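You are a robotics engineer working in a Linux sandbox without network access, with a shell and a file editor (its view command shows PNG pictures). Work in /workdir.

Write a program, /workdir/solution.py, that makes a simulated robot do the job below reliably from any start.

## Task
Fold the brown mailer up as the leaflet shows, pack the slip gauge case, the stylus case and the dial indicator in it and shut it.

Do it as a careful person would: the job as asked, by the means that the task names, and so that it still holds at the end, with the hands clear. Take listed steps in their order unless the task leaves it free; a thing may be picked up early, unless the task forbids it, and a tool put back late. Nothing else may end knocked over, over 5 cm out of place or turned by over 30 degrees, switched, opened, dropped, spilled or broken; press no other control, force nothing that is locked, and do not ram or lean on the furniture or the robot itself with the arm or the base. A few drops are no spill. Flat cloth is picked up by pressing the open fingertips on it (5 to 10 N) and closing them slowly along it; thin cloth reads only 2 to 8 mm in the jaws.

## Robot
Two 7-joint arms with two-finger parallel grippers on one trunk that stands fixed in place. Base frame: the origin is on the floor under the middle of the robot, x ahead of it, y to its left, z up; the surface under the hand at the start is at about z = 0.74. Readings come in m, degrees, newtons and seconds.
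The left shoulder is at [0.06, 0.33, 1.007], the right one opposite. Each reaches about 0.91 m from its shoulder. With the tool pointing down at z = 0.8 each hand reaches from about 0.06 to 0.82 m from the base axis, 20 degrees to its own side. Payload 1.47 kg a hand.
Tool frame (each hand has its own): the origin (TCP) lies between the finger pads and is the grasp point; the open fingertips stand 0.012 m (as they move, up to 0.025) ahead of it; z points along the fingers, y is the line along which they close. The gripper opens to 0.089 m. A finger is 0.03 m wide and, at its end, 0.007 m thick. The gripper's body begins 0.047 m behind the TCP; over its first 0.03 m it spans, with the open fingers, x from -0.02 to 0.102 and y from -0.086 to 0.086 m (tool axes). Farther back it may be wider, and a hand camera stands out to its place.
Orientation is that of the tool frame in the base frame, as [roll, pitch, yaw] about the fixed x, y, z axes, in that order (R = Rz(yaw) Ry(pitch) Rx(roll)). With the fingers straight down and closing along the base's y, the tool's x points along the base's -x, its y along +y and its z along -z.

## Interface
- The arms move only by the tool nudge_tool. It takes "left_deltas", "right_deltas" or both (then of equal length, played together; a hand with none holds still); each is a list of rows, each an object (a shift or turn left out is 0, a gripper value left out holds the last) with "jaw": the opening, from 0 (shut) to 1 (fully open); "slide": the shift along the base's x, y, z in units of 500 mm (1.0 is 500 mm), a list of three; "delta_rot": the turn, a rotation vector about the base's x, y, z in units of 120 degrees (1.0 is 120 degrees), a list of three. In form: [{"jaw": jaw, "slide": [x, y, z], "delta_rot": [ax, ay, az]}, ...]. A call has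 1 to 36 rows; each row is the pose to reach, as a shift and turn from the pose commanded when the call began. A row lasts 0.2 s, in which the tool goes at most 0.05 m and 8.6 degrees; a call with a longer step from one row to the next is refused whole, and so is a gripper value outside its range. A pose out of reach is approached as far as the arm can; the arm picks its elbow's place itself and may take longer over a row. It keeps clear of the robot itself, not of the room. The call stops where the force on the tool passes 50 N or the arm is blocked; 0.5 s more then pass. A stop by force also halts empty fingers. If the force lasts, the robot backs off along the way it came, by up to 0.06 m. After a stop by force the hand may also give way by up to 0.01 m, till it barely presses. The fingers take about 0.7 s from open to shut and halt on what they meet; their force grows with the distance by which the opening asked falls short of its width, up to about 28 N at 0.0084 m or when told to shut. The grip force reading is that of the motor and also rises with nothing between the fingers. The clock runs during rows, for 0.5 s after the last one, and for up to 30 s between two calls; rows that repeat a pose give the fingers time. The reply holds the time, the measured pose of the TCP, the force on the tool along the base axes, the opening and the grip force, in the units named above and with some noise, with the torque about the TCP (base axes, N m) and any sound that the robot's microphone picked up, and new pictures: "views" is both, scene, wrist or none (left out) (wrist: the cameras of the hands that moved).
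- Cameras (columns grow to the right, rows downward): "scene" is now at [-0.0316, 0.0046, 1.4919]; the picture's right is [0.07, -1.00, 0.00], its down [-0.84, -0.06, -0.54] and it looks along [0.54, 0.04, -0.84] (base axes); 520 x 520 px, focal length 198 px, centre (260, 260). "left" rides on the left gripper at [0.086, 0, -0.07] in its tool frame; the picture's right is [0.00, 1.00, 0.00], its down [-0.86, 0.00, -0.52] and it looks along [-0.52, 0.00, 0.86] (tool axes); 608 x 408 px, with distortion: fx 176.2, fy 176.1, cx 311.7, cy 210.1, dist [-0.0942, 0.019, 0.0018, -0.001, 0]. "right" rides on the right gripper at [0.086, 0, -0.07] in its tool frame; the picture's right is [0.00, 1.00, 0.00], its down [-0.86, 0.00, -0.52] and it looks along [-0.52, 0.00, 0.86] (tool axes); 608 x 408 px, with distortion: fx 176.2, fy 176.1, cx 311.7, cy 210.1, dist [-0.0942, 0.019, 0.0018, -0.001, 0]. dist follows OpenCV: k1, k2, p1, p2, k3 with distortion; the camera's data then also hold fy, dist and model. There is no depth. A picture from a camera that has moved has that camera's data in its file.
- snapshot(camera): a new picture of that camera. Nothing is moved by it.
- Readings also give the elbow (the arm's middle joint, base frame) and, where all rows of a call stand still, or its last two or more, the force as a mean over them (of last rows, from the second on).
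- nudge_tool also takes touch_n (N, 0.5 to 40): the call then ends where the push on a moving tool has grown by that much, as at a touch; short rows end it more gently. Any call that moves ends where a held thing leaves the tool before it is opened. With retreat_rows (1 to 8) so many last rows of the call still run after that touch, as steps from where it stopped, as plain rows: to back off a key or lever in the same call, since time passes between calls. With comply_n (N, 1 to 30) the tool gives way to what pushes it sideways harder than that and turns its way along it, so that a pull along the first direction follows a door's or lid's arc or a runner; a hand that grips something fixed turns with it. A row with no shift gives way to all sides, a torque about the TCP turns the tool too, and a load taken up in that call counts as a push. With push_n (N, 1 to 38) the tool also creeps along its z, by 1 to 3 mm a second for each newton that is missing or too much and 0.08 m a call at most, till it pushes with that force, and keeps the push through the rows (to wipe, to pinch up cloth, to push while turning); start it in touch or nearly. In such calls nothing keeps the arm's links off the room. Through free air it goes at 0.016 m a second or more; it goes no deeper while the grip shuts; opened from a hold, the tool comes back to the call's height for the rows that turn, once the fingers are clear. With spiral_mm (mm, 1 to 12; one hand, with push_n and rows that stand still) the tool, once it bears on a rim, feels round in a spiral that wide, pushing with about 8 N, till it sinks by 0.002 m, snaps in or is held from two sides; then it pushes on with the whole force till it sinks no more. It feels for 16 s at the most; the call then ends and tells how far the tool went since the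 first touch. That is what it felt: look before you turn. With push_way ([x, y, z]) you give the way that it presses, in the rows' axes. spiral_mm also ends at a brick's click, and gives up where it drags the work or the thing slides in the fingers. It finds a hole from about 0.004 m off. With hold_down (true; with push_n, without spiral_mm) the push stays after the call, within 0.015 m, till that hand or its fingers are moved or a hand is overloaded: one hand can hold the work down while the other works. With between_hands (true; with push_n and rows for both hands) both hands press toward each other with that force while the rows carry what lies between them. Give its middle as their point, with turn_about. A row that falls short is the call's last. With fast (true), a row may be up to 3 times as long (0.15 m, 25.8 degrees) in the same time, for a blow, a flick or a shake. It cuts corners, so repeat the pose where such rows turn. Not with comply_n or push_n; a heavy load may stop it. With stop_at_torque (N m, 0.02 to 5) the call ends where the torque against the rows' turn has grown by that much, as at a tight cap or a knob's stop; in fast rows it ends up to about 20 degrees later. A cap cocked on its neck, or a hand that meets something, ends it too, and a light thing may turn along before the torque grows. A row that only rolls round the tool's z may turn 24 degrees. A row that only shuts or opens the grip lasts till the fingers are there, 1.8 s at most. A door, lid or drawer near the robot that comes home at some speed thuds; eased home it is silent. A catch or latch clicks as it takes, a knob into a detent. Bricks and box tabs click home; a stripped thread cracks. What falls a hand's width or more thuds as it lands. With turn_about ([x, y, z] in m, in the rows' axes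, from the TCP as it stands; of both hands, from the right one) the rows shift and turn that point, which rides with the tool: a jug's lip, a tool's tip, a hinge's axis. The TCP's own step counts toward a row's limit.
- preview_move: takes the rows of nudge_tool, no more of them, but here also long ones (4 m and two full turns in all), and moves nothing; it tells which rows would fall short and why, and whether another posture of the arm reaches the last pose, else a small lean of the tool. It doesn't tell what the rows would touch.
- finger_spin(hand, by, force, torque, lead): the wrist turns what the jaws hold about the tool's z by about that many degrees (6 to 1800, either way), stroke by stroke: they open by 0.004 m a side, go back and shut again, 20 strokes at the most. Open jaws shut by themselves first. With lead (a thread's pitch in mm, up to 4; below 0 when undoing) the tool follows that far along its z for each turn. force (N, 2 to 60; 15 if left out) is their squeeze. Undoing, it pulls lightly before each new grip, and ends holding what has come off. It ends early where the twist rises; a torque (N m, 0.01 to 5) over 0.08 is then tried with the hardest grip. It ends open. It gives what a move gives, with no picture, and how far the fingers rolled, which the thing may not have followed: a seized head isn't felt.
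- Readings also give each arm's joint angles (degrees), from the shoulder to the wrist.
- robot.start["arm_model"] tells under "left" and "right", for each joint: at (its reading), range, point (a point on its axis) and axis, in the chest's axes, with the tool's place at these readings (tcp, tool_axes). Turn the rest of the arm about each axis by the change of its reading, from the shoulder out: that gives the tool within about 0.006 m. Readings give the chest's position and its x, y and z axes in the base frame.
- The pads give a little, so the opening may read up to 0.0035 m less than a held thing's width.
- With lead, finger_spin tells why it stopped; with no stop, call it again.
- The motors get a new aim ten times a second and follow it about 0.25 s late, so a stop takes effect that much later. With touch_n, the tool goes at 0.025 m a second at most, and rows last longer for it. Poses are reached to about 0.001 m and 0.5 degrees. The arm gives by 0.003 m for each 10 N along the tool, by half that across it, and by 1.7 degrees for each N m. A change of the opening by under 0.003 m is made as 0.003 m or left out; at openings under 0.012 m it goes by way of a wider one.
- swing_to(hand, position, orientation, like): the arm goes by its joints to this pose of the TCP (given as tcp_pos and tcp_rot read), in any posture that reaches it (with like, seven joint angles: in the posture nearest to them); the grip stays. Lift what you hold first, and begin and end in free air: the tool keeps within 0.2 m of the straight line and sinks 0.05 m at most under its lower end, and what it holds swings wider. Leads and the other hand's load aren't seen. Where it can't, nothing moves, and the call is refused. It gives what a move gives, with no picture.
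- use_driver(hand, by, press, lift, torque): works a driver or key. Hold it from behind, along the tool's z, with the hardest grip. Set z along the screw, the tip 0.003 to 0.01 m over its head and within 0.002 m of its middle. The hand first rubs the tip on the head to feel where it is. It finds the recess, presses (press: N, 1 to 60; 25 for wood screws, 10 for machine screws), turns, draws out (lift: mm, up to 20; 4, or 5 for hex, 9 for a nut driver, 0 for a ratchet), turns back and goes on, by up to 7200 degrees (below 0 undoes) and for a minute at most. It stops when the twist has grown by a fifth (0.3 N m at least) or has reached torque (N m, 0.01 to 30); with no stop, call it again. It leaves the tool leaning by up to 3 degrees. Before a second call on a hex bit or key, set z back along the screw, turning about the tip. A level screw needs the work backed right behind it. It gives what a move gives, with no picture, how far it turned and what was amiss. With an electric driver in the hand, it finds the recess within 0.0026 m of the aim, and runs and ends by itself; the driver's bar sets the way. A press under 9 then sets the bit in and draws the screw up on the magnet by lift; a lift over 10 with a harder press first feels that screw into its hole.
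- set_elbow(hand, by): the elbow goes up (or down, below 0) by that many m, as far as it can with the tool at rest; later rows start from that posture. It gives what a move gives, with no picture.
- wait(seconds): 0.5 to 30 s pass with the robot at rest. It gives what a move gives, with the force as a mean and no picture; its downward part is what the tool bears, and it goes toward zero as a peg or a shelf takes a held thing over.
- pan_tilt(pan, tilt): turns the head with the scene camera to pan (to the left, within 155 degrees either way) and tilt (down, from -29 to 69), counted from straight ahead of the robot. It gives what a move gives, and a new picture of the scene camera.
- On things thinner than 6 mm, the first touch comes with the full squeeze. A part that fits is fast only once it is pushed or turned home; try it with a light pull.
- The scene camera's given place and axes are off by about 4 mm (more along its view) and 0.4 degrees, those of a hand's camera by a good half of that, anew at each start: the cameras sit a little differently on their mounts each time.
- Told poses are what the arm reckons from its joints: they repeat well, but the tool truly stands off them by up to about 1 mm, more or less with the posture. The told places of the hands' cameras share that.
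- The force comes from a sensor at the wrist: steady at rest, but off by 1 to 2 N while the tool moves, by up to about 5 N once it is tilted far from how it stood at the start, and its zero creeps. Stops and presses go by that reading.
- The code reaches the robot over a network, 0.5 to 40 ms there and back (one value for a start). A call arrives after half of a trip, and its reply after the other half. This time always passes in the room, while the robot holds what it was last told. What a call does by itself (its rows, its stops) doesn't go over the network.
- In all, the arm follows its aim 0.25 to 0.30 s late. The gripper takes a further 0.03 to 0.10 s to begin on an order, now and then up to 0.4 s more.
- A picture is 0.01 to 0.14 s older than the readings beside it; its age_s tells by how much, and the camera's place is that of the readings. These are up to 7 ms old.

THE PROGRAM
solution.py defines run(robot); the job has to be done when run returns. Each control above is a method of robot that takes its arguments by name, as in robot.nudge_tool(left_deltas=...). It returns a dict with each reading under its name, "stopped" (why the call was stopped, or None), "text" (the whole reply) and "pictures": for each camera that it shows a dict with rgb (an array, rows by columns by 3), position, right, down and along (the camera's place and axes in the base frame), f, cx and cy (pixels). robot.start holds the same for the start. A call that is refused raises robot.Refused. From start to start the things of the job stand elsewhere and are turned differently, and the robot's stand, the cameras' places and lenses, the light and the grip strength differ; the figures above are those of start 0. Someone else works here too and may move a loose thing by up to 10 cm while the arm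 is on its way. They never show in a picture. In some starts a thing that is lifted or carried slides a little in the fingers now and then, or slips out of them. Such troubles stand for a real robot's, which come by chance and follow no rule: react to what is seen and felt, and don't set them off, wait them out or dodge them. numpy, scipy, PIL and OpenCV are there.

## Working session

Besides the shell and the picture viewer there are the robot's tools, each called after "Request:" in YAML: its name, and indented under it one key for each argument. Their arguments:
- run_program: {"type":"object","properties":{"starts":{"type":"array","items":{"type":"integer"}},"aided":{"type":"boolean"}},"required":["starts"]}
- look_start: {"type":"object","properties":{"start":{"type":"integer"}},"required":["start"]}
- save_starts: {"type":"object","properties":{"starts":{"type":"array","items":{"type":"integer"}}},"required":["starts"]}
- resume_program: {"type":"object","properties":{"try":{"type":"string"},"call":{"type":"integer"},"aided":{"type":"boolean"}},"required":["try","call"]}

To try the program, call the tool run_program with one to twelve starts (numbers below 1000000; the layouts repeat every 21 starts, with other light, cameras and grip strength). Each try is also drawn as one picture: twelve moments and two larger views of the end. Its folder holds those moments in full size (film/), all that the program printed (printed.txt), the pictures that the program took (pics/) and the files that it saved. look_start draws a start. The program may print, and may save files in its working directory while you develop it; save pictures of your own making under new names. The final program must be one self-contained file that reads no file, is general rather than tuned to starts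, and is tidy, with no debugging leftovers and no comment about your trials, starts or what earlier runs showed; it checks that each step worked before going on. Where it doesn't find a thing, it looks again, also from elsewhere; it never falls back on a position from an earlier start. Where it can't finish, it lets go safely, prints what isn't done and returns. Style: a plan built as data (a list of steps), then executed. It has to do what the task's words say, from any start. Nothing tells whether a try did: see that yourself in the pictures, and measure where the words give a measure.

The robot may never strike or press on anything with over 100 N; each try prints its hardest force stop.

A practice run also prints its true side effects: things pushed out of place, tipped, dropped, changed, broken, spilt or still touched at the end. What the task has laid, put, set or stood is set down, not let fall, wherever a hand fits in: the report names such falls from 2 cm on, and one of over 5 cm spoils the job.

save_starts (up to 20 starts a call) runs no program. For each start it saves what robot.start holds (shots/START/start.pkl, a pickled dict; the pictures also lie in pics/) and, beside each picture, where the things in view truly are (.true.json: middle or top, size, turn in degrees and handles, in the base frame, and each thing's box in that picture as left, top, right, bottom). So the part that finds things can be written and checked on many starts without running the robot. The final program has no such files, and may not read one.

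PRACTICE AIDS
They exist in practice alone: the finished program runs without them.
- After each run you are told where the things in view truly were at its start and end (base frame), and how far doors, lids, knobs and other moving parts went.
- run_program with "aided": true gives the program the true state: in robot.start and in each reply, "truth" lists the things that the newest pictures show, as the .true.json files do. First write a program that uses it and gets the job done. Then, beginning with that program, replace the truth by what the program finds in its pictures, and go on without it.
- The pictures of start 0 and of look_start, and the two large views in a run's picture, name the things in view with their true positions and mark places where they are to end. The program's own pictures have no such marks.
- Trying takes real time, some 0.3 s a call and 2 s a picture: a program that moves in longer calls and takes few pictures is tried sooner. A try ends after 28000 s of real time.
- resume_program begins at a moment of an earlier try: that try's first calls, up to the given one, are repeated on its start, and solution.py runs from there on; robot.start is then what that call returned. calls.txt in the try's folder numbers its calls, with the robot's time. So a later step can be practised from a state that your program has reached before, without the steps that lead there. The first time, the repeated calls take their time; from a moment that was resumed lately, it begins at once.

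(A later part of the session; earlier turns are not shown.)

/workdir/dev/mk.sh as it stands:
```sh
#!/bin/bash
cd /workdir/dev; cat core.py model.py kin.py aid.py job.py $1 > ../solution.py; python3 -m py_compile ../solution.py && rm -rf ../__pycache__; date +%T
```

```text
truly, at the end (base frame, m): brown mailer left wall top middle [0.497, 0.088, 0.806], turned to 91.2 degrees (shut 90.0, open 0.0); brown mailer right wall top middle [0.495, -0.103, 0.806], turned to 91.8 degrees (shut 90.0, open 0.0); brown mailer left lid wing middle [0.498, 0.08, 0.78], turned to 89.1 degrees (shut 90.0, open 0.0); brown mailer right lid wing middle [0.496, -0.095, 0.78], turned to 89.0 degrees (shut 90.0, open 0.0); brown mailer left outer wall middle [0.498, 0.091, 0.774], turned to 89.6 degrees (shut 90.0, open 0.0); brown mailer right outer wall middle [0.495, -0.106, 0.774], turned to 89.6 degrees (shut 90.0, open 0.0); brown mailer left inner wall middle [0.497, 0.084, 0.774], turned to 88.2 degrees (shut 90.0, open 0.0); brown mailer right inner wall middle [0.495, -0.099, 0.774], turned to 87.7 degrees (shut 90.0, open 0.0); brown mailer lid middle [0.497, -0.007, 0.804], turned to 91.1 degrees (shut 90.0, open 0.0); brown mailer front wall middle [0.435, -0.007, 0.774], turned to 89.2 degrees (shut 90.0, open 0.0); brown mailer tuck flap middle [0.438, -0.007, 0.773], turned to 88.6 degrees (shut 90.0, open 0.0); brown mailer back wall middle [0.557, -0.008, 0.774], turned to 91.2 degrees (shut 90.0, open 0.0)
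truly, parts that move: brown mailer left back ear turns from 90 (shut) to 0 (open) degrees: 0 at the start, -6.5 to 172 on the way, 89.6 at the end; brown mailer left outer wall turns from 90 (shut) to 0 (open) degrees: 0 at the start, -0.1 to 90.4 on the way, 89.6 at the end; brown mailer back wall turns from 90 (shut) to 0 (open) degrees: -0 at the start, -0 to 91.2 on the way, 91.2 at the end; brown mailer left lid wing turns from 90 (shut) to 0 (open) degrees: 0 at the start, -5.1 to 91.2 on the way, 89.1 at the end; brown mailer left wall top turns from 90 (shut) to 0 (open) degrees: 0 at the start, -0.7 to 98.3 on the way, 91.2 at the end; brown mailer left inner wall turns from 90 (shut) to 0 (open) degrees: 0 at the start, 0 to 108.5 on the way, 88.2 at the end; brown mailer lid turns from 90 (shut) to 0 (open) degrees: -0 at the start, -2.3 to 91.1 on the way, 91.1 at the end; brown mailer left front ear turns from 90 (shut) to 0 (open) degrees: -0 at the start, -0.2 to 172 on the way, 89.5 at the end
The mailer is folded, packed and shut.

start 122: the program ran to its end; ended at 588 s after 334 calls; force stops 0; side effects: none; picture: runs/058_start122/film.png
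truly, at the start (base frame, m): brown mailer middle [0.558, -0.029, 0.741], turned -78.0 degrees; slip gauge case middle [0.476, -0.322, 0.749], turned 85.0 degrees; brown mailer inside top [0.562, -0.028, 0.743], turned -78.0 degrees; stylus case middle [0.712, -0.361, 0.748], turned -52.0 degrees; dial indicator middle [0.614, 0.32, 0.748], turned 42.0 degrees; brown mailer left front ear middle [0.442, 0.072, 0.741], turned to -0.0 degrees (shut 90.0, open 0.0); brown mailer right front ear middle [0.493, -0.168, 0.741], turned to -0.0 degrees (shut 90.0, open 0.0); brown mailer left outer wall middle [0.531, 0.1, 0.741], turned to 0.0 degrees (shut 90.0, open 0.0); brown mailer left wall top middle [0.523, 0.135, 0.741], turned to 0.0 degrees (shut 90.0, open 0.0); brown mailer front wall middle [0.466, -0.048, 0.741], turned to 0.0 degrees (shut 90.0, open 0.0); brown mailer left inner wall middle [0.516, 0.169, 0.741], turned to 0.0 degrees (shut 90.0, open 0.0); brown mailer right inner wall middle [0.6, -0.226, 0.741], turned to 0.0 degrees (shut 90.0, open 0.0); brown mailer right wall top middle [0.593, -0.192, 0.741], turned to 0.0 degrees (shut 90.0, open 0.0); brown mailer right outer wall middle [0.586, -0.157, 0.741], turned to 0.0 degrees (shut 90.0, open 0.0); brown mailer left back ear middle [0.623, 0.111, 0.741], turned to 0.0 degrees (shut 90.0, open 0.0); brown mailer back wall middle [0.65, -0.009, 0.741], turned to -0.0 degrees (shut 90.0, open 0.0)
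truly, at the end (base frame, m): brown mailer left wall top middle [0.499, 0.084, 0.806], turned to 91.6 degrees (shut 90.0, open 0.0); brown mailer right wall top middle [0.499, -0.106, 0.806], turned to 90.6 degrees (shut 90.0, open 0.0); brown mailer right lid wing middle [0.499, -0.099, 0.78], turned to 88.0 degrees (shut 90.0, open 0.0); brown mailer left lid wing middle [0.499, 0.076, 0.78], turned to 89.1 degrees (shut 90.0, open 0.0); brown mailer left outer wall middle [0.499, 0.088, 0.774], turned to 89.6 degrees (shut 90.0, open 0.0); brown mailer right outer wall middle [0.499, -0.11, 0.774], turned to 89.6 degrees (shut 90.0, open 0.0); brown mailer right inner wall middle [0.499, -0.103, 0.774], turned to 89.8 degrees (shut 90.0, open 0.0); brown mailer left inner wall middle [0.499, 0.08, 0.774], turned to 87.8 degrees (shut 90.0, open 0.0); brown mailer lid middle [0.499, -0.011, 0.804], turned to 91.0 degrees (shut 90.0, open 0.0); brown mailer front wall middle [0.437, -0.011, 0.774], turned to 89.2 degrees (shut 90.0, open 0.0); brown mailer tuck flap middle [0.44, -0.011, 0.773], turned to 88.6 degrees (shut 90.0, open 0.0); brown mailer back wall middle [0.56, -0.011, 0.774], turned to 91.2 degrees (shut 90.0, open 0.0)
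truly, parts that move: brown mailer left front ear turns from 90 (shut) to 0 (open) degrees: -0 at the start, -0 to 172 on the way, 89.5 at the end; brown mailer right front ear turns from 90 (shut) to 0 (open) degrees: -0 at the start, -0.1 to 172 on the way, 89.5 at the end; brown mailer left outer wall turns from 90 (shut) to 0 (open) degrees: 0 at the start, -0.2 to 90.4 on the way, 89.6 at the end; brown mailer left wall top turns from 90 (shut) to 0 (open) degrees: 0 at the start, -0.7 to 98.5 on the way, 91.6 at the end; brown mailer front wall turns from 90 (shut) to 0 (open) degrees: 0 at the start, -0.9 to 133.8 on the way, 89.2 at the end; brown mailer left inner wall turns from 90 (shut) to 0 (open) degrees: 0 at the start, 0 to 108.1 on the way, 87.8 at the end; brown mailer right inner wall turns from 90 (shut) to 0 (open) degrees: 0 at the start, -0.1 to 107.7 on the way, 89.8 at the end; brown mailer right wall top turns from 90 (shut) to 0 (open) degrees: 0 at the start, 0 to 98.1 on the way, 90.6 at the end
The mailer is folded, packed and shut.

start 123: the program ran to its end; ended at 665 s after 355 calls; force stops 0; side effects: none; picture: runs/058_start123/film.png
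truly, at the start (base frame, m): brown mailer middle [0.676, 0.031, 0.741], turned 91.0 degrees; slip gauge case middle [0.567, -0.349, 0.749], turned -31.0 degrees; brown mailer inside top [0.672, 0.031, 0.743], turned 91.0 degrees; stylus case middle [0.521, -0.255, 0.748], turned -136.0 degrees; dial indicator middle [0.644, 0.37, 0.748], turned 126.0 degrees; brown mailer right lid wing middle [0.486, 0.138, 0.741], turned to 0.0 degrees (shut 90.0, open 0.0); brown mailer right back ear middle [0.58, 0.152, 0.741], turned to 0.0 degrees (shut 90.0, open 0.0); brown mailer left lid wing middle [0.491, -0.084, 0.741], turned to 0.0 degrees (shut 90.0, open 0.0); brown mailer right inner wall middle [0.671, 0.233, 0.741], turned to 0.0 degrees (shut 90.0, open 0.0); brown mailer right wall top middle [0.672, 0.198, 0.741], turned to 0.0 degrees (shut 90.0, open 0.0); brown mailer lid middle [0.489, 0.027, 0.741], turned to -0.0 degrees (shut 90.0, open 0.0); brown mailer right outer wall middle [0.673, 0.162, 0.741], turned to 0.0 degrees (shut 90.0, open 0.0); brown mailer back wall middle [0.582, 0.029, 0.741], turned to -0.0 degrees (shut 90.0, open 0.0); brown mailer tuck flap middle [0.401, 0.025, 0.741], turned to -0.0 degrees (shut 90.0, open 0.0); brown mailer left back ear middle [0.586, -0.093, 0.741], turned to 0.0 degrees (shut 90.0, open 0.0); brown mailer right front ear middle [0.766, 0.156, 0.741], turned to -0.0 degrees (shut 90.0, open 0.0)
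truly, at the end (base frame, m): brown mailer left wall top middle [0.499, 0.086, 0.806], turned to 92.0 degrees (shut 90.0, open 0.0); brown mailer right wall top middle [0.498, -0.104, 0.807], turned to 90.0 degrees (shut 90.0, open 0.0); brown mailer left lid wing middle [0.499, 0.078, 0.78], turned to 89.0 degrees (shut 90.0, open 0.0); brown mailer right lid wing middle [0.499, -0.096, 0.78], turned to 89.0 degrees (shut 90.0, open 0.0); brown mailer left outer wall middle [0.499, 0.09, 0.774], turned to 89.6 degrees (shut 90.0, open 0.0); brown mailer right outer wall middle [0.498, -0.108, 0.774], turned to 89.6 degrees (shut 90.0, open 0.0); brown mailer left inner wall middle [0.499, 0.082, 0.774], turned to 87.4 degrees (shut 90.0, open 0.0); brown mailer right inner wall middle [0.498, -0.1, 0.775], turned to 89.4 degrees (shut 90.0, open 0.0); brown mailer lid middle [0.499, -0.009, 0.804], turned to 91.0 degrees (shut 90.0, open 0.0); brown mailer front wall middle [0.437, -0.009, 0.774], turned to 89.2 degrees (shut 90.0, open 0.0); brown mailer tuck flap middle [0.44, -0.009, 0.773], turned to 88.6 degrees (shut 90.0, open 0.0); brown mailer back wall middle [0.559, -0.009, 0.774], turned to 91.2 degrees (shut 90.0, open 0.0)
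truly, parts that move: brown mailer right lid wing turns from 90 (shut) to 0 (open) degrees: 0 at the start, -3.7 to 90.9 on the way, 89 at the end; brown mailer right back ear turns from 90 (shut) to 0 (open) degrees: 0 at the start, -6.3 to 172 on the way, 89.6 at the end; brown mailer left lid wing turns from 90 (shut) to 0 (open) degrees: 0 at the start, -4.9 to 90.3 on the way, 89 at the end; brown mailer right inner wall turns from 90 (shut) to 0 (open) degrees: 0 at the start, 0 to 108.3 on the way, 89.4 at the end; brown mailer right wall top turns from 90 (shut) to 0 (open) degrees: 0 at the start, 0 to 98.2 on the way, 90 at the end; brown mailer lid turns from 90 (shut) to 0 (open) degrees: -0 at the start, -2.9 to 91 on the way, 91 at the end; brown mailer right outer wall turns from 90 (shut) to 0 (open) degrees: 0 at the start, 0 to 90.4 on the way, 89.6 at the end; brown mailer back wall turns from 90 (shut) to 0 (open) degrees: -0 at the start, -0 to 91.2 on the way, 91.2 at the end
The mailer is folded, packed and shut.

start 124: the program ran to its end; ended at 582 s after 318 calls; force stops 0; side effects: none; picture: runs/058_start124/film.png
truly, at the start (base frame, m): brown mailer middle [0.468, 0.047, 0.741], turned -113.0 degrees; slip gauge case middle [0.515, -0.344, 0.749], turned -144.0 degrees; brown mailer inside top [0.472, 0.045, 0.743], turned -113.0 degrees; stylus case middle [0.626, -0.238, 0.748], turned -114.0 degrees; dial indicator middle [0.599, 0.403, 0.748], turned 37.0 degrees; brown mailer left front ear middle [0.431, 0.196, 0.741], turned to -0.0 degrees (shut 90.0, open 0.0); brown mailer right inner wall middle [0.389, -0.139, 0.741], turned to 0.0 degrees (shut 90.0, open 0.0); brown mailer right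 wall top middle [0.403, -0.106, 0.741], turned to 0.0 degrees (shut 90.0, open 0.0); brown mailer left outer wall middle [0.52, 0.167, 0.741], turned to 0.0 degrees (shut 90.0, open 0.0); brown mailer left wall top middle [0.534, 0.2, 0.741], turned to 0.0 degrees (shut 90.0, open 0.0); brown mailer front wall middle [0.382, 0.084, 0.741], turned to 0.0 degrees (shut 90.0, open 0.0); brown mailer left inner wall middle [0.548, 0.233, 0.741], turned to 0.0 degrees (shut 90.0, open 0.0); brown mailer right outer wall middle [0.417, -0.073, 0.741], turned to 0.0 degrees (shut 90.0, open 0.0); brown mailer right back ear middle [0.505, -0.102, 0.741], turned to 0.0 degrees (shut 90.0, open 0.0); brown mailer right front ear middle [0.335, -0.029, 0.741], turned to -0.0 degrees (shut 90.0, open 0.0); brown mailer right lid wing middle [0.597, -0.129, 0.741], turned to 0.0 degrees (shut 90.0, open 0.0)
truly, at the end (base frame, m): brown mailer left wall top middle [0.498, 0.088, 0.806], turned to 92.9 degrees (shut 90.0, open 0.0); brown mailer right wall top middle [0.498, -0.103, 0.806], turned to 92.8 degrees (shut 90.0, open 0.0); brown mailer left lid wing middle [0.499, 0.08, 0.78], turned to 89.1 degrees (shut 90.0, open 0.0); brown mailer right lid wing middle [0.499, -0.095, 0.78], turned to 88.2 degrees (shut 90.0, open 0.0); brown mailer left outer wall middle [0.498, 0.091, 0.774], turned to 89.6 degrees (shut 90.0, open 0.0); brown mailer right outer wall middle [0.498, -0.106, 0.774], turned to 89.6 degrees (shut 90.0, open 0.0); brown mailer left inner wall middle [0.498, 0.084, 0.774], turned to 86.4 degrees (shut 90.0, open 0.0); brown mailer right inner wall middle [0.498, -0.099, 0.774], turned to 87.4 degrees (shut 90.0, open 0.0); brown mailer lid middle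 [0.499, -0.007, 0.804], turned to 91.0 degrees (shut 90.0, open 0.0); brown mailer front wall middle [0.436, -0.007, 0.774], turned to 89.2 degrees (shut 90.0, open 0.0); brown mailer tuck flap middle [0.439, -0.007, 0.773], turned to 88.6 degrees (shut 90.0, open 0.0); brown mailer back wall middle [0.559, -0.007, 0.774], turned to 91.2 degrees (shut 90.0, open 0.0)
truly, parts that move: brown mailer left front ear turns from 90 (shut) to 0 (open) degrees: -0 at the start, -0.4 to 172 on the way, 89.6 at the end; brown mailer right inner wall turns from 90 (shut) to 0 (open) degrees: 0 at the start, 0 to 109.7 on the way, 87.4 at the end; brown mailer right wall top turns from 90 (shut) to 0 (open) degrees: 0 at the start, 0 to 98.7 on the way, 92.8 at the end; brown mailer left outer wall turns from 90 (shut) to 0 (open) degrees: 0 at the start, -0.3 to 90.4 on the way, 89.6 at the end; brown mailer left wall top turns from 90 (shut) to 0 (open) degrees: 0 at the start, -0.7 to 98.4 on the way, 92.9 at the end; brown mailer front wall turns from 90 (shut) to 0 (open) degrees: 0 at the start, 0 to 134.3 on the way, 89.2 at the end; brown mailer left inner wall turns from 90 (shut) to 0 (open) degrees: 0 at the start, 0 to 101.7 on the way, 86.4 at the end; brown mailer right outer wall turns from 90 (shut) to 0 (open) degrees: 0 at the start, -0.1 to 90.5 on the way, 89.6 at the end
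The mailer is folded, packed and shut.

start 131: the program ran to its end; ended at 587 s after 315 calls; force stops 0; side effects: none; picture: runs/058_start131/film.png
truly, at the start (base frame, m): brown mailer middle [0.533, 0.061, 0.741], turned -72.0 degrees; slip gauge case middle [0.455, -0.161, 0.749], turned -162.0 degrees; brown mailer inside top [0.537, 0.062, 0.743], turned -72.0 degrees; stylus case middle [0.38, -0.051, 0.748], turned -154.0 degrees; dial indicator middle [0.654, 0.423, 0.748], turned 61.0 degrees; brown mailer left front ear middle [0.407, 0.149, 0.741], turned to -0.0 degrees (shut 90.0, open 0.0); brown mailer left inner wall middle [0.47, 0.253, 0.741], turned to 0.0 degrees (shut 90.0, open 0.0); brown mailer left wall top middle [0.481, 0.22, 0.741], turned to 0.0 degrees (shut 90.0, open 0.0); brown mailer left outer wall middle [0.492, 0.186, 0.741], turned to 0.0 degrees (shut 90.0, open 0.0); brown mailer right front ear middle [0.483, -0.084, 0.741], turned to -0.0 degrees (shut 90.0, open 0.0); brown mailer front wall middle [0.444, 0.032, 0.741], turned to 0.0 degrees (shut 90.0, open 0.0); brown mailer left back ear middle [0.583, 0.206, 0.741], turned to 0.0 degrees (shut 90.0, open 0.0); brown mailer right outer wall middle [0.574, -0.063, 0.741], turned to 0.0 degrees (shut 90.0, open 0.0); brown mailer right wall top middle [0.585, -0.097, 0.741], turned to 0.0 degrees (shut 90.0, open 0.0); brown mailer right inner wall middle [0.596, -0.131, 0.741], turned to 0.0 degrees (shut 90.0, open 0.0); brown mailer back wall middle [0.623, 0.09, 0.741], turned to -0.0 degrees (shut 90.0, open 0.0)
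truly, at the end (base frame, m): brown mailer left wall top middle [0.502, 0.084, 0.806], turned to 92.1 degrees (shut 90.0, open 0.0); brown mailer right wall top middle [0.5, -0.107, 0.806], turned to 90.9 degrees (shut 90.0, open 0.0); brown mailer left lid wing middle [0.502, 0.076, 0.78], turned to 89.1 degrees (shut 90.0, open 0.0); brown mailer right lid wing middle [0.5, -0.099, 0.78], turned to 88.0 degrees (shut 90.0, open 0.0); brown mailer left outer wall middle [0.502, 0.087, 0.774], turned to 89.6 degrees (shut 90.0, open 0.0); brown mailer right outer wall middle [0.5, -0.11, 0.774], turned to 89.6 degrees (shut 90.0, open 0.0); brown mailer left inner wall middle [0.502, 0.08, 0.774], turned to 87.3 degrees (shut 90.0, open 0.0); brown mailer right inner wall middle [0.5, -0.103, 0.774], turned to 89.5 degrees (shut 90.0, open 0.0); brown mailer lid middle [0.501, -0.011, 0.804], turned to 91.0 degrees (shut 90.0, open 0.0); brown mailer front wall middle [0.439, -0.011, 0.774], turned to 89.2 degrees (shut 90.0, open 0.0); brown mailer tuck flap middle [0.442, -0.011, 0.773], turned to 88.6 degrees (shut 90.0, open 0.0); brown mailer back wall middle [0.562, -0.012, 0.774], turned to 91.2 degrees (shut 90.0, open 0.0)
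truly, parts that move: brown mailer left front ear turns from 90 (shut) to 0 (open) degrees: -0 at the start, -0 to 172 on the way, 89.5 at the end; brown mailer left inner wall turns from 90 (shut) to 0 (open) degrees: 0 at the start, 0 to 109.2 on the way, 87.3 at the end; brown mailer left wall top turns from 90 (shut) to 0 (open) degrees: 0 at the start, -0.8 to 98.3 on the way, 92.1 at the end; brown mailer left outer wall turns from 90 (shut) to 0 (open) degrees: 0 at the start, -0.1 to 90.4 on the way, 89.6 at the end; brown mailer right front ear turns from 90 (shut) to 0 (open) degrees: -0 at the start, -0 to 172 on the way, 89.5 at the end; brown mailer front wall turns from 90 (shut) to 0 (open) degrees: 0 at the start, 0 to 133.4 on the way, 89.2 at the end; brown mailer left back ear turns from 90 (shut) to 0 (open) degrees: 0 at the start, -6.5 to 172 on the way, 89.6 at the end; brown mailer right outer wall turns from 90 (shut) to 0 (open) degrees: 0 at the start, 0 to 90.4 on the way, 89.6 at the end
The mailer is folded, packed and shut.

start 139: the program ran to its end; ended at 615 s after 347 calls; force stops 0; side effects: none; picture: runs/058_start139/film.png
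truly, at the start (base frame, m): brown mailer middle [0.443, -0.08, 0.741], turned -112.0 degrees; slip gauge case middle [0.448, -0.427, 0.749], turned 70.0 degrees; brown mailer inside top [0.447, -0.081, 0.743], turned -112.0 degrees; stylus case middle [0.651, -0.335, 0.748], turned 172.0 degrees; dial indicator middle [0.432, 0.229, 0.748], turned -171.0 degrees; brown mailer left front ear middle [0.404, 0.069, 0.741], turned to -0.0 degrees (shut 90.0, open 0.0); brown mailer left wall top middle [0.506, 0.075, 0.741], turned to 0.0 degrees (shut 90.0, open 0.0); brown mailer left inner wall middle [0.52, 0.107, 0.741], turned to 0.0 degrees (shut 90.0, open 0.0); brown mailer left outer wall middle [0.493, 0.042, 0.741], turned to 0.0 degrees (shut 90.0, open 0.0); brown mailer left back ear middle [0.576, -0.001, 0.741], turned to 0.0 degrees (shut 90.0, open 0.0); brown mailer front wall middle [0.357, -0.044, 0.741], turned to 0.0 degrees (shut 90.0, open 0.0); brown mailer right inner wall middle [0.367, -0.267, 0.741], turned to 0.0 degrees (shut 90.0, open 0.0); brown mailer right wall top middle [0.38, -0.234, 0.741], turned to 0.0 degrees (shut 90.0, open 0.0); brown mailer right back ear middle [0.483, -0.228, 0.741], turned to 0.0 degrees (shut 90.0, open 0.0); brown mailer right outer wall middle [0.394, -0.201, 0.741], turned to 0.0 degrees (shut 90.0, open 0.0); brown mailer back wall middle [0.531, -0.115, 0.741], turned to -0.0 degrees (shut 90.0, open 0.0)
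truly, at the end (base frame, m): brown mailer left wall top middle [0.474, 0.027, 0.806], turned to 92.9 degrees (shut 90.0, open 0.0); brown mailer right wall top middle [0.474, -0.164, 0.807], turned to 89.9 degrees (shut 90.0, open 0.0); brown mailer left lid wing middle [0.474, 0.019, 0.78], turned to 89.1 degrees (shut 90.0, open 0.0); brown mailer left outer wall middle [0.474, 0.03, 0.774], turned to 89.6 degrees (shut 90.0, open 0.0); brown mailer right lid wing middle [0.475, -0.156, 0.78], turned to 89.0 degrees (shut 90.0, open 0.0); brown mailer right outer wall middle [0.474, -0.167, 0.774], turned to 89.6 degrees (shut 90.0, open 0.0); brown mailer left inner wall middle [0.474, 0.023, 0.774], turned to 86.5 degrees (shut 90.0, open 0.0); brown mailer right inner wall middle [0.474, -0.16, 0.775], turned to 89.5 degrees (shut 90.0, open 0.0); brown mailer lid middle [0.474, -0.068, 0.804], turned to 91.0 degrees (shut 90.0, open 0.0); brown mailer front wall middle [0.412, -0.069, 0.774], turned to 89.2 degrees (shut 90.0, open 0.0); brown mailer tuck flap middle [0.415, -0.068, 0.773], turned to 88.6 degrees (shut 90.0, open 0.0); brown mailer back wall middle [0.535, -0.068, 0.774], turned to 91.2 degrees (shut 90.0, open 0.0); leaflet middle [0.756, 0.319, 0.873], turned -100.0 degrees
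truly, parts that move: brown mailer left front ear turns from 90 (shut) to 0 (open) degrees: -0 at the start, -0.3 to 172 on the way, 89.5 at the end; brown mailer left wall top turns from 90 (shut) to 0 (open) degrees: 0 at the start, -0.7 to 98.5 on the way, 92.9 at the end; brown mailer left inner wall turns from 90 (shut) to 0 (open) degrees: 0 at the start, 0 to 103.8 on the way, 86.5 at the end; brown mailer left outer wall turns from 90 (shut) to 0 (open) degrees: 0 at the start, -0.1 to 90.4 on the way, 89.6 at the end; brown mailer left back ear turns from 90 (shut) to 0 (open) degrees: 0 at the start, -5.8 to 172 on the way, 89.6 at the end; brown mailer front wall turns from 90 (shut) to 0 (open) degrees: 0 at the start, 0 to 134.3 on the way, 89.2 at the end; brown mailer right inner wall turns from 90 (shut) to 0 (open) degrees: 0 at the start, 0 to 109 on the way, 89.5 at the end; brown mailer right wall top turns from 90 (shut) to 0 (open) degrees: 0 at the start, 0 to 97.9 on the way, 89.9 at the end
Could not make room and slide the blank to the work place: the dial indicator slipped out of the fingers.
The mailer is folded, packed and shut.

start 140: the program ran to its end; ended at 573 s after 318 calls; force stops 0; side effects: none; picture: runs/058_start140/film.png
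truly, at the start (base frame, m): brown mailer middle [0.484, 0.007, 0.741], turned -98.0 degrees; slip gauge case middle [0.777, -0.346, 0.749], turned -138.0 degrees; brown mailer inside top [0.488, 0.007, 0.743], turned -98.0 degrees; stylus case middle [0.447, -0.288, 0.748], turned -54.0 degrees; dial indicator middle [0.523, 0.336, 0.748], turned -25.0 degrees; brown mailer right inner wall middle [0.455, -0.193, 0.741], turned to 0.0 degrees (shut 90.0, open 0.0); brown mailer right back ear middle [0.558, -0.127, 0.741], turned to 0.0 degrees (shut 90.0, open 0.0); brown mailer right wall top middle [0.46, -0.158, 0.741], turned to 0.0 degrees (shut 90.0, open 0.0); brown mailer right outer wall middle [0.465, -0.123, 0.741], turned to 0.0 degrees (shut 90.0, open 0.0); brown mailer right lid wing middle [0.654, -0.13, 0.741], turned to 0.0 degrees (shut 90.0, open 0.0); brown mailer left front ear middle [0.41, 0.141, 0.741], turned to -0.0 degrees (shut 90.0, open 0.0); brown mailer left wall top middle [0.508, 0.172, 0.741], turned to 0.0 degrees (shut 90.0, open 0.0); brown mailer left outer wall middle [0.503, 0.137, 0.741], turned to 0.0 degrees (shut 90.0, open 0.0); brown mailer left inner wall middle [0.513, 0.207, 0.741], turned to 0.0 degrees (shut 90.0, open 0.0); brown mailer right front ear middle [0.375, -0.101, 0.741], turned to -0.0 degrees (shut 90.0, open 0.0); brown mailer back wall middle [0.577, -0.006, 0.741], turned to -0.0 degrees (shut 90.0, open 0.0)
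truly, at the end (base frame, m): brown mailer right wall top middle [0.493, -0.105, 0.806], turned to 92.3 degrees (shut 90.0, open 0.0); brown mailer left wall top middle [0.495, 0.085, 0.806], turned to 92.5 degrees (shut 90.0, open 0.0); brown mailer right lid wing middle [0.494, -0.098, 0.78], turned to 88.0 degrees (shut 90.0, open 0.0); brown mailer left lid wing middle [0.496, 0.077, 0.78], turned to 89.1 degrees (shut 90.0, open 0.0); brown mailer right outer wall middle [0.493, -0.109, 0.774], turned to 89.6 degrees (shut 90.0, open 0.0); brown mailer left outer wall middle [0.495, 0.089, 0.774], turned to 89.6 degrees (shut 90.0, open 0.0); brown mailer right inner wall middle [0.493, -0.102, 0.774], turned to 88.1 degrees (shut 90.0, open 0.0); brown mailer left inner wall middle [0.495, 0.081, 0.774], turned to 86.8 degrees (shut 90.0, open 0.0); brown mailer lid middle [0.495, -0.01, 0.804], turned to 91.0 degrees (shut 90.0, open 0.0); brown mailer front wall middle [0.432, -0.009, 0.774], turned to 89.2 degrees (shut 90.0, open 0.0); brown mailer tuck flap middle [0.435, -0.009, 0.773], turned to 88.6 degrees (shut 90.0, open 0.0); brown mailer back wall middle [0.555, -0.011, 0.774], turned to 91.2 degrees (shut 90.0, open 0.0)
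truly, parts that move: brown mailer right inner wall turns from 90 (shut) to 0 (open) degrees: 0 at the start, 0 to 109.7 on the way, 88.1 at the end; brown mailer right back ear turns from 90 (shut) to 0 (open) degrees: 0 at the start, -6.2 to 172 on the way, 89.6 at the end; brown mailer right wall top turns from 90 (shut) to 0 (open) degrees: 0 at the start, 0 to 98.5 on the way, 92.3 at the end; brown mailer right outer wall turns from 90 (shut) to 0 (open) degrees: 0 at the start, -0.1 to 90.4 on the way, 89.6 at the end; brown mailer right lid wing turns from 90 (shut) to 0 (open) degrees: 0 at the start, -4.2 to 90.6 on the way, 88 at the end; brown mailer left front ear turns from 90 (shut) to 0 (open) degrees: -0 at the start, -0.7 to 172 on the way, 89.5 at the end; brown mailer left wall top turns from 90 (shut) to 0 (open) degrees: 0 at the start, -0.7 to 99 on the way, 92.5 at the end; brown mailer left outer wall turns from 90 (shut) to 0 (open) degrees: 0 at the start, -0.2 to 90.4 on the way, 89.6 at the end
The mailer is folded, packed and shut.
```

```bash
cd /workdir/src && ls -la && cat mk.sh && wc -l *.py && timeout 120 python3 /workdir/dev/sum.py 058 | head -120
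```

```text
total 140
drwxr-xr-x 2 agent agent  4096 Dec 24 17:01 .
drwxr-xr-x 8 agent agent  4096 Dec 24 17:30 ..
-rw-r--r-- 1 agent agent  2930 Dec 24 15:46 a_geometry.py
-rw-r--r-- 1 agent agent  4489 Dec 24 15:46 b_model.py
-rw-r--r-- 1 agent agent  9350 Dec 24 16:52 c_arms.py
-rw-r--r-- 1 agent agent 15211 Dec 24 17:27 d_vision.py
-rw-r--r-- 1 agent agent 47718 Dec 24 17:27 e_job.py
-rw-r--r-- 1 agent agent  1015 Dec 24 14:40 f_run.py
-rwxr-xr-x 1 agent agent   662 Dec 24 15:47 mk.sh
-rw-r--r-- 1 agent agent  1290 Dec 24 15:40 t_loc.py
-rw-r--r-- 1 agent agent  4360 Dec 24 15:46 t_mock.py
-rw-r--r-- 1 agent agent  1564 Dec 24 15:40 t_ring.py
-rw-r--r-- 1 agent agent  1684 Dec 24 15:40 t_show.py
-rw-r--r-- 1 agent agent  1413 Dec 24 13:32 t_v1.py
-rw-r--r-- 1 agent agent  1096 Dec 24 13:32 t_v2.py
-rw-r--r-- 1 agent agent  5199 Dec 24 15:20 z_dev.py
#!/bin/bash
# mk.sh            dev build;   mk.sh RUN INDEX [STOP]  resume build;   mk.sh final
cd /workdir/src
if [ "$1" = final ]; then cat [a-f]_*.py | grep -v '#D$' > ../solution.py
else cat [a-f]_*.py z_dev.py > ../solution.py
 if [ -n "$2" ]; then l=$(grep -h "^$2 " $(ls -d ../runs/$1* | head -1)/states.txt | tail -1); echo "RESUME = pickle.loads(zlib.decompress(base64.b64decode('$(echo $l | cut -d' ' -f3)')))" >> ../solution.py; echo "resume $(basename $(ls -d ../runs/$1* | head -1)) call $(echo $l | cut -d' ' -f2)"; fi
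 [ -n "$3" ] && echo "STOP_AT = $3" >> ../solution.py
fi
python3 -m py_compile ../solution.py && rm -rf ../__pycache__; date +%T
  113 a_geometry.py
   88 b_model.py
  196 c_arms.py
  276 d_vision.py
  852 e_job.py
   29 f_run.py
   18 t_loc.py
   93 t_mock.py
   32 t_ring.py
   24 t_show.py
   24 t_v1.py
   15 t_v2.py
   76 z_dev.py
 1836 total
## 058_start110
0 site [495. -10. -90.] 312 0
1 STOP stopped in row 5 (right hand): the held thing left the tool; the commanded pose is now the measured one
1 <run_path>.Trouble: the slip gauge case slipped out of the fingers
1 failed t25 L(-178,-4,229)F(0,0,0)w89 R(259,-160,27)F(0,-0,-0)w0 B(3,3,1;-0)  
1   astray right [-2.1 -0.8 -2. ] 0.2 0.4 87.1
3 arc t140 L(-33,-129,21)F(-3,-13,-0)w0 R(-16,51,5)F(1,5,21)w0 B(-1,9,1;-1) fw=18 
3   astray left [ 7.8 -1.3  4.5] 1.6 0.7 141.0
3 push t145 L(-30,-132,0)F(-2,-14,6)w0 R(-16,51,5)F(1,5,21)w0 B(-1,9,1;-1) fw=2 
4 eased t183 L(-29,-6,5)F(-5,-4,22)w0 R(91,181,74)F(1,-1,-1)w0 B(-3,4,1;3) bw=40 rlw=3 
16   packed slip gauge case (array([59.,  3., 12.]), 90, 0)
17   packed stylus case (array([19.,  2., 11.]), 90, 0)
18   packed dial indicator (array([-35.,   8.,  11.]), -90, 0)
19 pinched t516 L(-107,39,146)F(-3,0,-0)w3 R(107,39,146)F(2,0,-0)w3 B(0,3,1;-3) llw=54 rlw=46 
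20 NOTE skew -3.2732173411808105
23 entered t559 L(-24,-21,84)F(1,-2,2)w44 R(93,12,72)F(-1,-1,15)w0 B(-1,6,1;-0) lid=67 tf=119  QLIM
24 NOTE lid 64.94173113701834 85.87502027592018
24 END real 1145
moves ppss walls [90.1, 87.2] errs 2.1,2.7 1.1,0.1 0.9,-0.3 0.9,-0.0 0.8,-0.1 0.1,-0.1 0.0,0.2 1.8,-0.2 0.7,-0.6 0.4,-0.3 2.1,-0.7 1.4,-1.6 1.3,-1.5 1.3,-1.4 1.4,-1.4 1.3,-1.5 1.5,-1.6 1.4,-1.4 1.4,-0.1
## 058_start117
0 site [495. -10. -90.] 364 0
3 arc t159 L(-33,-128,20)F(-2,-13,-1)w0 R(-17,52,4)F(1,5,21)w0 B(-1,11,1;-1) fw=18 
3   astray left [ 8.  -2.7  5. ] 1.4 0.2 160.0
3 push t165 L(-30,-131,0)F(-1,-14,7)w0 R(-17,52,4)F(1,6,21)w0 B(-1,11,1;-1)  
4 eased t204 L(-30,-7,5)F(-4,-4,21)w0 R(90,181,74)F(-1,2,1)w0 B(-4,4,1;3) bw=40 rlw=3 
16   packed slip gauge case (array([59.,  4., 12.]), 90, 0)
17   packed stylus case (array([20.,  5., 11.]), -90, 0)
18   packed dial indicator (array([-35.,   8.,  11.]), -89, 0)
20 NOTE skew -0.18216631986959442
20 tilted t545 L(-86,-20,88)F(1,-0,0)w3 R(87,-20,90)F(-3,2,-0)w3 B(0,6,2;0)t1 liw=89 llw=91 rlw=90 
21 astride t558 L(-86,-20,89)F(-0,-0,0)w3 R(59,-63,158)F(-2,2,1)w40 B(0,5,2;0) liw=89 lid=52 
22 straddled t572 L(-24,-26,136)F(2,1,2)w75 R(59,-63,159)F(-2,1,2)w3 B(1,5,1;0) liw=89 
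23 entered t587 L(-24,-21,85)F(0,-1,3)w44 R(95,12,69)F(-1,2,14)w0 B(-2,7,1;-1) lid=67 tf=118  QLIM
24 NOTE lid 64.8413972353186 85.92570016495776
24 END real 1241
moves ppssssss walls [89.5, 86.6] errs -0.4,2.9 0.5,0.7 0.2,0.8 0.2,1.1 0.3,0.8 1.0,0.6 0.9,0.6 0.7,0.1 -0.2,0.6 -0.1,0.3 1.4,-0.2 0.2,-0.6 0.2,-0.7 0.1,-0.8 0.2,-0.8 0.3,-0.6 0.5,-0.7 0.3,-0.4 1.0,0.3
## 058_start118
0 site [470. -60. -90.] 316 0
1   items {'slip': array([ 456., -527.,  -60.]), 'styl': None, 'dial': array([454., 399.,  54.])}
3   astray left [ 7.5 -2.2  4.1] 1.1 0.5 121.8
3 push t127 L(-30,-129,0)F(-3,-14,7)w0 R(-16,51,4)F(1,4,22)w0 B(-0,11,1;-1)  
4 eased t166 L(-29,-7,5)F(-6,-3,22)w0 R(91,182,74)F(-0,1,-0)w0 B(-4,7,1;4) bw=41 
16   packed slip gauge case (array([58.,  3., 12.]), -90, 0)
17   packed stylus case (array([19.,  8., 11.]), 93, 0)
18   packed dial indicator (array([-36.,  -5.,  11.]), 93, 0)
19 pinched t498 L(-107,37,146)F(-2,-0,-2)w3 R(107,37,145)F(2,1,-0)w3 B(0,2,2;-5) llw=54 rlw=45 
20   fit 6 [474.2 -55.8 -94.5   3.2  50.3  49.9] [0.4 0.6 0.4 0.8 2.9 2.9] 259 60
20 NOTE skew -4.315444610649692
23 entered t543 L(-24,-23,83)F(-0,-4,2)w44 R(95,11,70)F(1,-0,14)w0 B(-1,7,1;-1) lid=70 tf=115  QLIM
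24 NOTE lid 64.94143433558281 85.85451443129425
24 END real 1098
moves ppps walls [90.9, 87.9] errs -0.7,-0.9 1.4,0.1 1.3,-0.7 1.3,-0.7 1.2,0.9 1.0,0.7 1.0,0.6 1.0,-0.6 0.7,0.4 1.8,-0.7 0.9,-1.4 1.3,-0.9 1.3,-1.0 1.2,-1.0 1.4,-0.9 1.5,-0.9 1.2,-0.8 1.1,-0.9 1.3,-0.7
## 058_start119
0 site [495. -10. -90.] 364 0
1   items {'slip': None, 'styl': array([ 448., -289.,  -54.]), 'dial': array([528., 451., 234.])}
1   items {'slip': None, 'styl': array([ 454., -479.,  -59.]), 'dial': array([528., 451., 234.])}
1   items {'slip': None, 'styl': array([ 454., -479.,  -59.]), 'dial': array([528., 451., 234.])}
3 push t110 L(-30,-142,0)F(-1,-13,5)w0 R(-15,43,4)F(5,-6,21)w0 B(0,1,1;0)  
3 push t120 L(-30,-133,0)F(-1,-13,5)w0 R(-15,49,5)F(2,2,21)w0 B(-1,8,1;-1)  
3 <run_path>.Trouble: the front wall does not stay up
3 failed t133 L(-143,-70,180)F(0,-0,-0)w89 R(145,-62,180)F(0,-0,0)w89 B(1,-0,2;-0)  
3   astray left [ 5.6 -1.1  2.2] 0.4 0.4 160.3
3 push t165 L(-30,-132,0)F(-2,-15,7)w0 R(-16,50,4)F(2,2,22)w0 B(-1,7,1;-0) fw=13 
16 STOP stopped in row 8 (right hand): the held thing left the tool; the commanded pose is now the measured one
16 <run_path>.Trouble: the slip gauge case slipped out of the fingers
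16 failed t427 L(-291,-40,200)F(-1,-1,0)w89 R(352,44,31)F(0,0,0)w1 B(1,-2,1;-0) riw=89 rwt=90 
16   hover slip gauge case [ 536. -359.    0.] None [ 596. -412.  -38.] [  7.  19. -12. 114.   4.  57.  -6.]
16   packed slip gauge case (array([59.,  2., 12.]), 90, 0)
17   packed stylus case (array([20.,  3., 11.]), 91, 0)
18   packed dial indicator (array([-34.,   8.,  11.]), -90, 0)
19 bitten t562 L(-117,52,146)F(-3,-0,0)w23 R(117,53,146)F(3,1,0)w21 B(5,3,2;-1) llw=17 riw=89 rlw=19 rwt=90 
19 pinched t564 L(-108,40,146)F(-3,0,0)w3 R(107,39,146)F(3,1,0)w3 B(1,4,1;-3) llw=53 riw=89 rlw=47 rwt=90 
20 NOTE skew -2.8928805729070035
21 astride t582 L(-86,-22,84)F(1,0,1)w3 R(58,-64,158)F(0,0,0)w40 B(0,5,1;0) lid=52 rwt=90 
22 straddled t596 L(-24,-25,135)F(0,-0,2)w75 R(58,-63,159)F(-0,-1,2)w3 B(1,5,1;0) rwt=90 
23 entered t611 L(-24,-21,86)F(0,-1,4)w44 R(93,11,72)F(0,-0,14)w0 B(0,6,1;-1) lid=66 riw=89 rwt=90 tf=118  QLIM
24 NOTE lid 64.84143433558279 86.32181304879686
24 END real 1300
moves ppps walls [89.7, 87.8] errs -0.0,-0.1 1.1,-0.1 0.6,-0.2 0.5,-0.5 1.1,-0.4 1.2,-0.2 1.4,1.0 0.8,0.3 0.8,0.6 1.2,-0.7 -0.2,-0.5 1.4,-0.1 0.2,-0.9 1.0,-1.6 0.9,-1.5 0.7,-1.8 1.0,-1.6 1.0,-1.5 1.1,-1.5 1.2,-1.7 1.0,-1.4 1.0,-0.5
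## 058_start120
0 site [485. -20. -90.] 316 0
1   hover dial indicator [579. 240. 321.] None [675. 239. -21.] [ 13.  18.  -4. 118.   5.  40. -34.]
3   astray left [ 7.8 -2.   4.6] 1.4 0.2 154.1
3 push t159 L(-30,-132,0)F(-2,-14,7)w0 R(-16,52,4)F(1,5,22)w0 B(-1,9,1;-1) fw=2 
3   astray left [2.4 0.9 1.3] 0.4 0.3 163.0
16 STOP stopped in row 29 (right hand): the held thing left the tool; the commanded pose is now the measured one
16 <run_path>.Trouble: the slip gauge case slipped out of the fingers
16 failed t437 L(-290,-40,200)F(0,0,0)w89 R(154,-8,86)F(0,-1,0)w0 B(0,-1,1;-0) 
16   packed slip gauge case (array([59.,  6., 12.]), 90, 0)
17   packed stylus case (array([20.,  7., 11.]), 90, 0)
18   packed dial indicator (array([-34.,   8.,  11.]), -85, 0)
20 NOTE skew -1.1434533654905579
23 entered t641 L(-25,-22,84)F(1,-2,3)w44 R(93,11,71)F(1,-2,14)w0 B(0,5,1;0) lid=67 tf=118  QLIM
24 NOTE lid 64.94154563626239 85.82940966872692
24 END real 1288
moves ppsss walls [90.6, 87.3] errs -2.1,-0.5 0.4,-0.2 0.5,-0.2 0.6,-0.2 0.9,-0.1 -0.1,-0.1 -0.2,0.2 1.0,-0.8 -0.3,-0.6 1.0,-1.1 1.0,-0.1 0.3,-1.2 0.2,-0.8 0.4,-1.1 0.5,-0.9 0.5,-1.0 0.7,-0.9 0.5,-0.9 0.4,-1.0 0.3,-0.7 0.9,-0.4
## 058_start121
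0 site [495. -10. -90.] 312 0
1   items {'slip': array([ 469., -489.,  -58.]), 'styl': None, 'dial': array([556., 455.,  57.])}
1   items {'slip': array([ 470., -491.,  -58.]), 'styl': None, 'dial': array([556., 454.,  54.])}
3 arc t120 L(-32,-127,21)F(-3,-13,0)w0 R(-16,52,4)F(-0,5,21)w0 B(-1,10,1;-2) fw=19 
3   astray left [ 8.1 -0.9  3.8] 1.1 0.4 121.1
3 push t125 L(-30,-131,0)F(-1,-14,6)w0 R(-16,52,4)F(-0,4,22)w0 B(-1,10,1;-2) fw=3 
4 eased t164 L(-30,-7,5)F(-5,-4,23)w0 R(92,182,75)F(1,-2,-3)w0 B(-5,4,1;3) bw=40 
16   packed slip gauge case (array([59.,  8., 12.]), 91, 0)
17   packed stylus case (array([20.,  3., 11.]), 90, 0)
18   packed dial indicator (array([-34.,  -3.,  11.]), 91, 0)
19 bitten t488 L(-117,51,145)F(-2,0,-1)w23 R(117,51,146)F(2,1,-0)w22 B(5,1,2;-1) llw=17 rlw=18 
19 pinched t495 L(-107,38,145)F(-2,0,-1)w3 R(107,38,146)F(3,1,-1)w3 B(1,2,1;-4) llw=53 rlw=47 
20 NOTE skew -2.74564066219628
23 entered t544 L(-24,-22,85)F(0,-1,4)w44 R(95,12,69)F(2,-2,15)w0 B(-1,5,1;-1) lid=67 tf=118  QLIM
24 NOTE lid 65.0415456362623 85.68741608760958
24 END real 1118
moves ppps walls [91.2, 88.2] errs -0.0,3.7 0.3,0.5 0.6,-0.4 0.3,-0.3 0.6,1.1 0.7,0.6 0.7,0.8 0.7,-0.7 0.3,0.3 0.6,-0.6 1.7,-0.8 0.6,-0.1 1.0,-0.0 0.8,0.1 0.5,-0.3 0.4,-0.2 0.7,-0.1 0.7,0.1 0.4,-0.6
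## 058_start122
0 site [495. -10. -90.] 412 0
1   hover slip gauge case [ 474. -322.   85.] None [ 491. -378.   88.] [ -0.   2.   1. 139.   1.  39. -84.]
1   items {'slip': array([ 487., -486.,  -56.]), 'styl': None, 'dial': array([586., 450.,  48.])}
3   astray left [ 7.9 -1.4  4.5] 1.2 0.1 133.3
3 push t138 L(-30,-132,-2)F(-1,-13,2)w0 R(-16,51,4)F(2,4,22)w0 B(-3,10,1;-1)  
```

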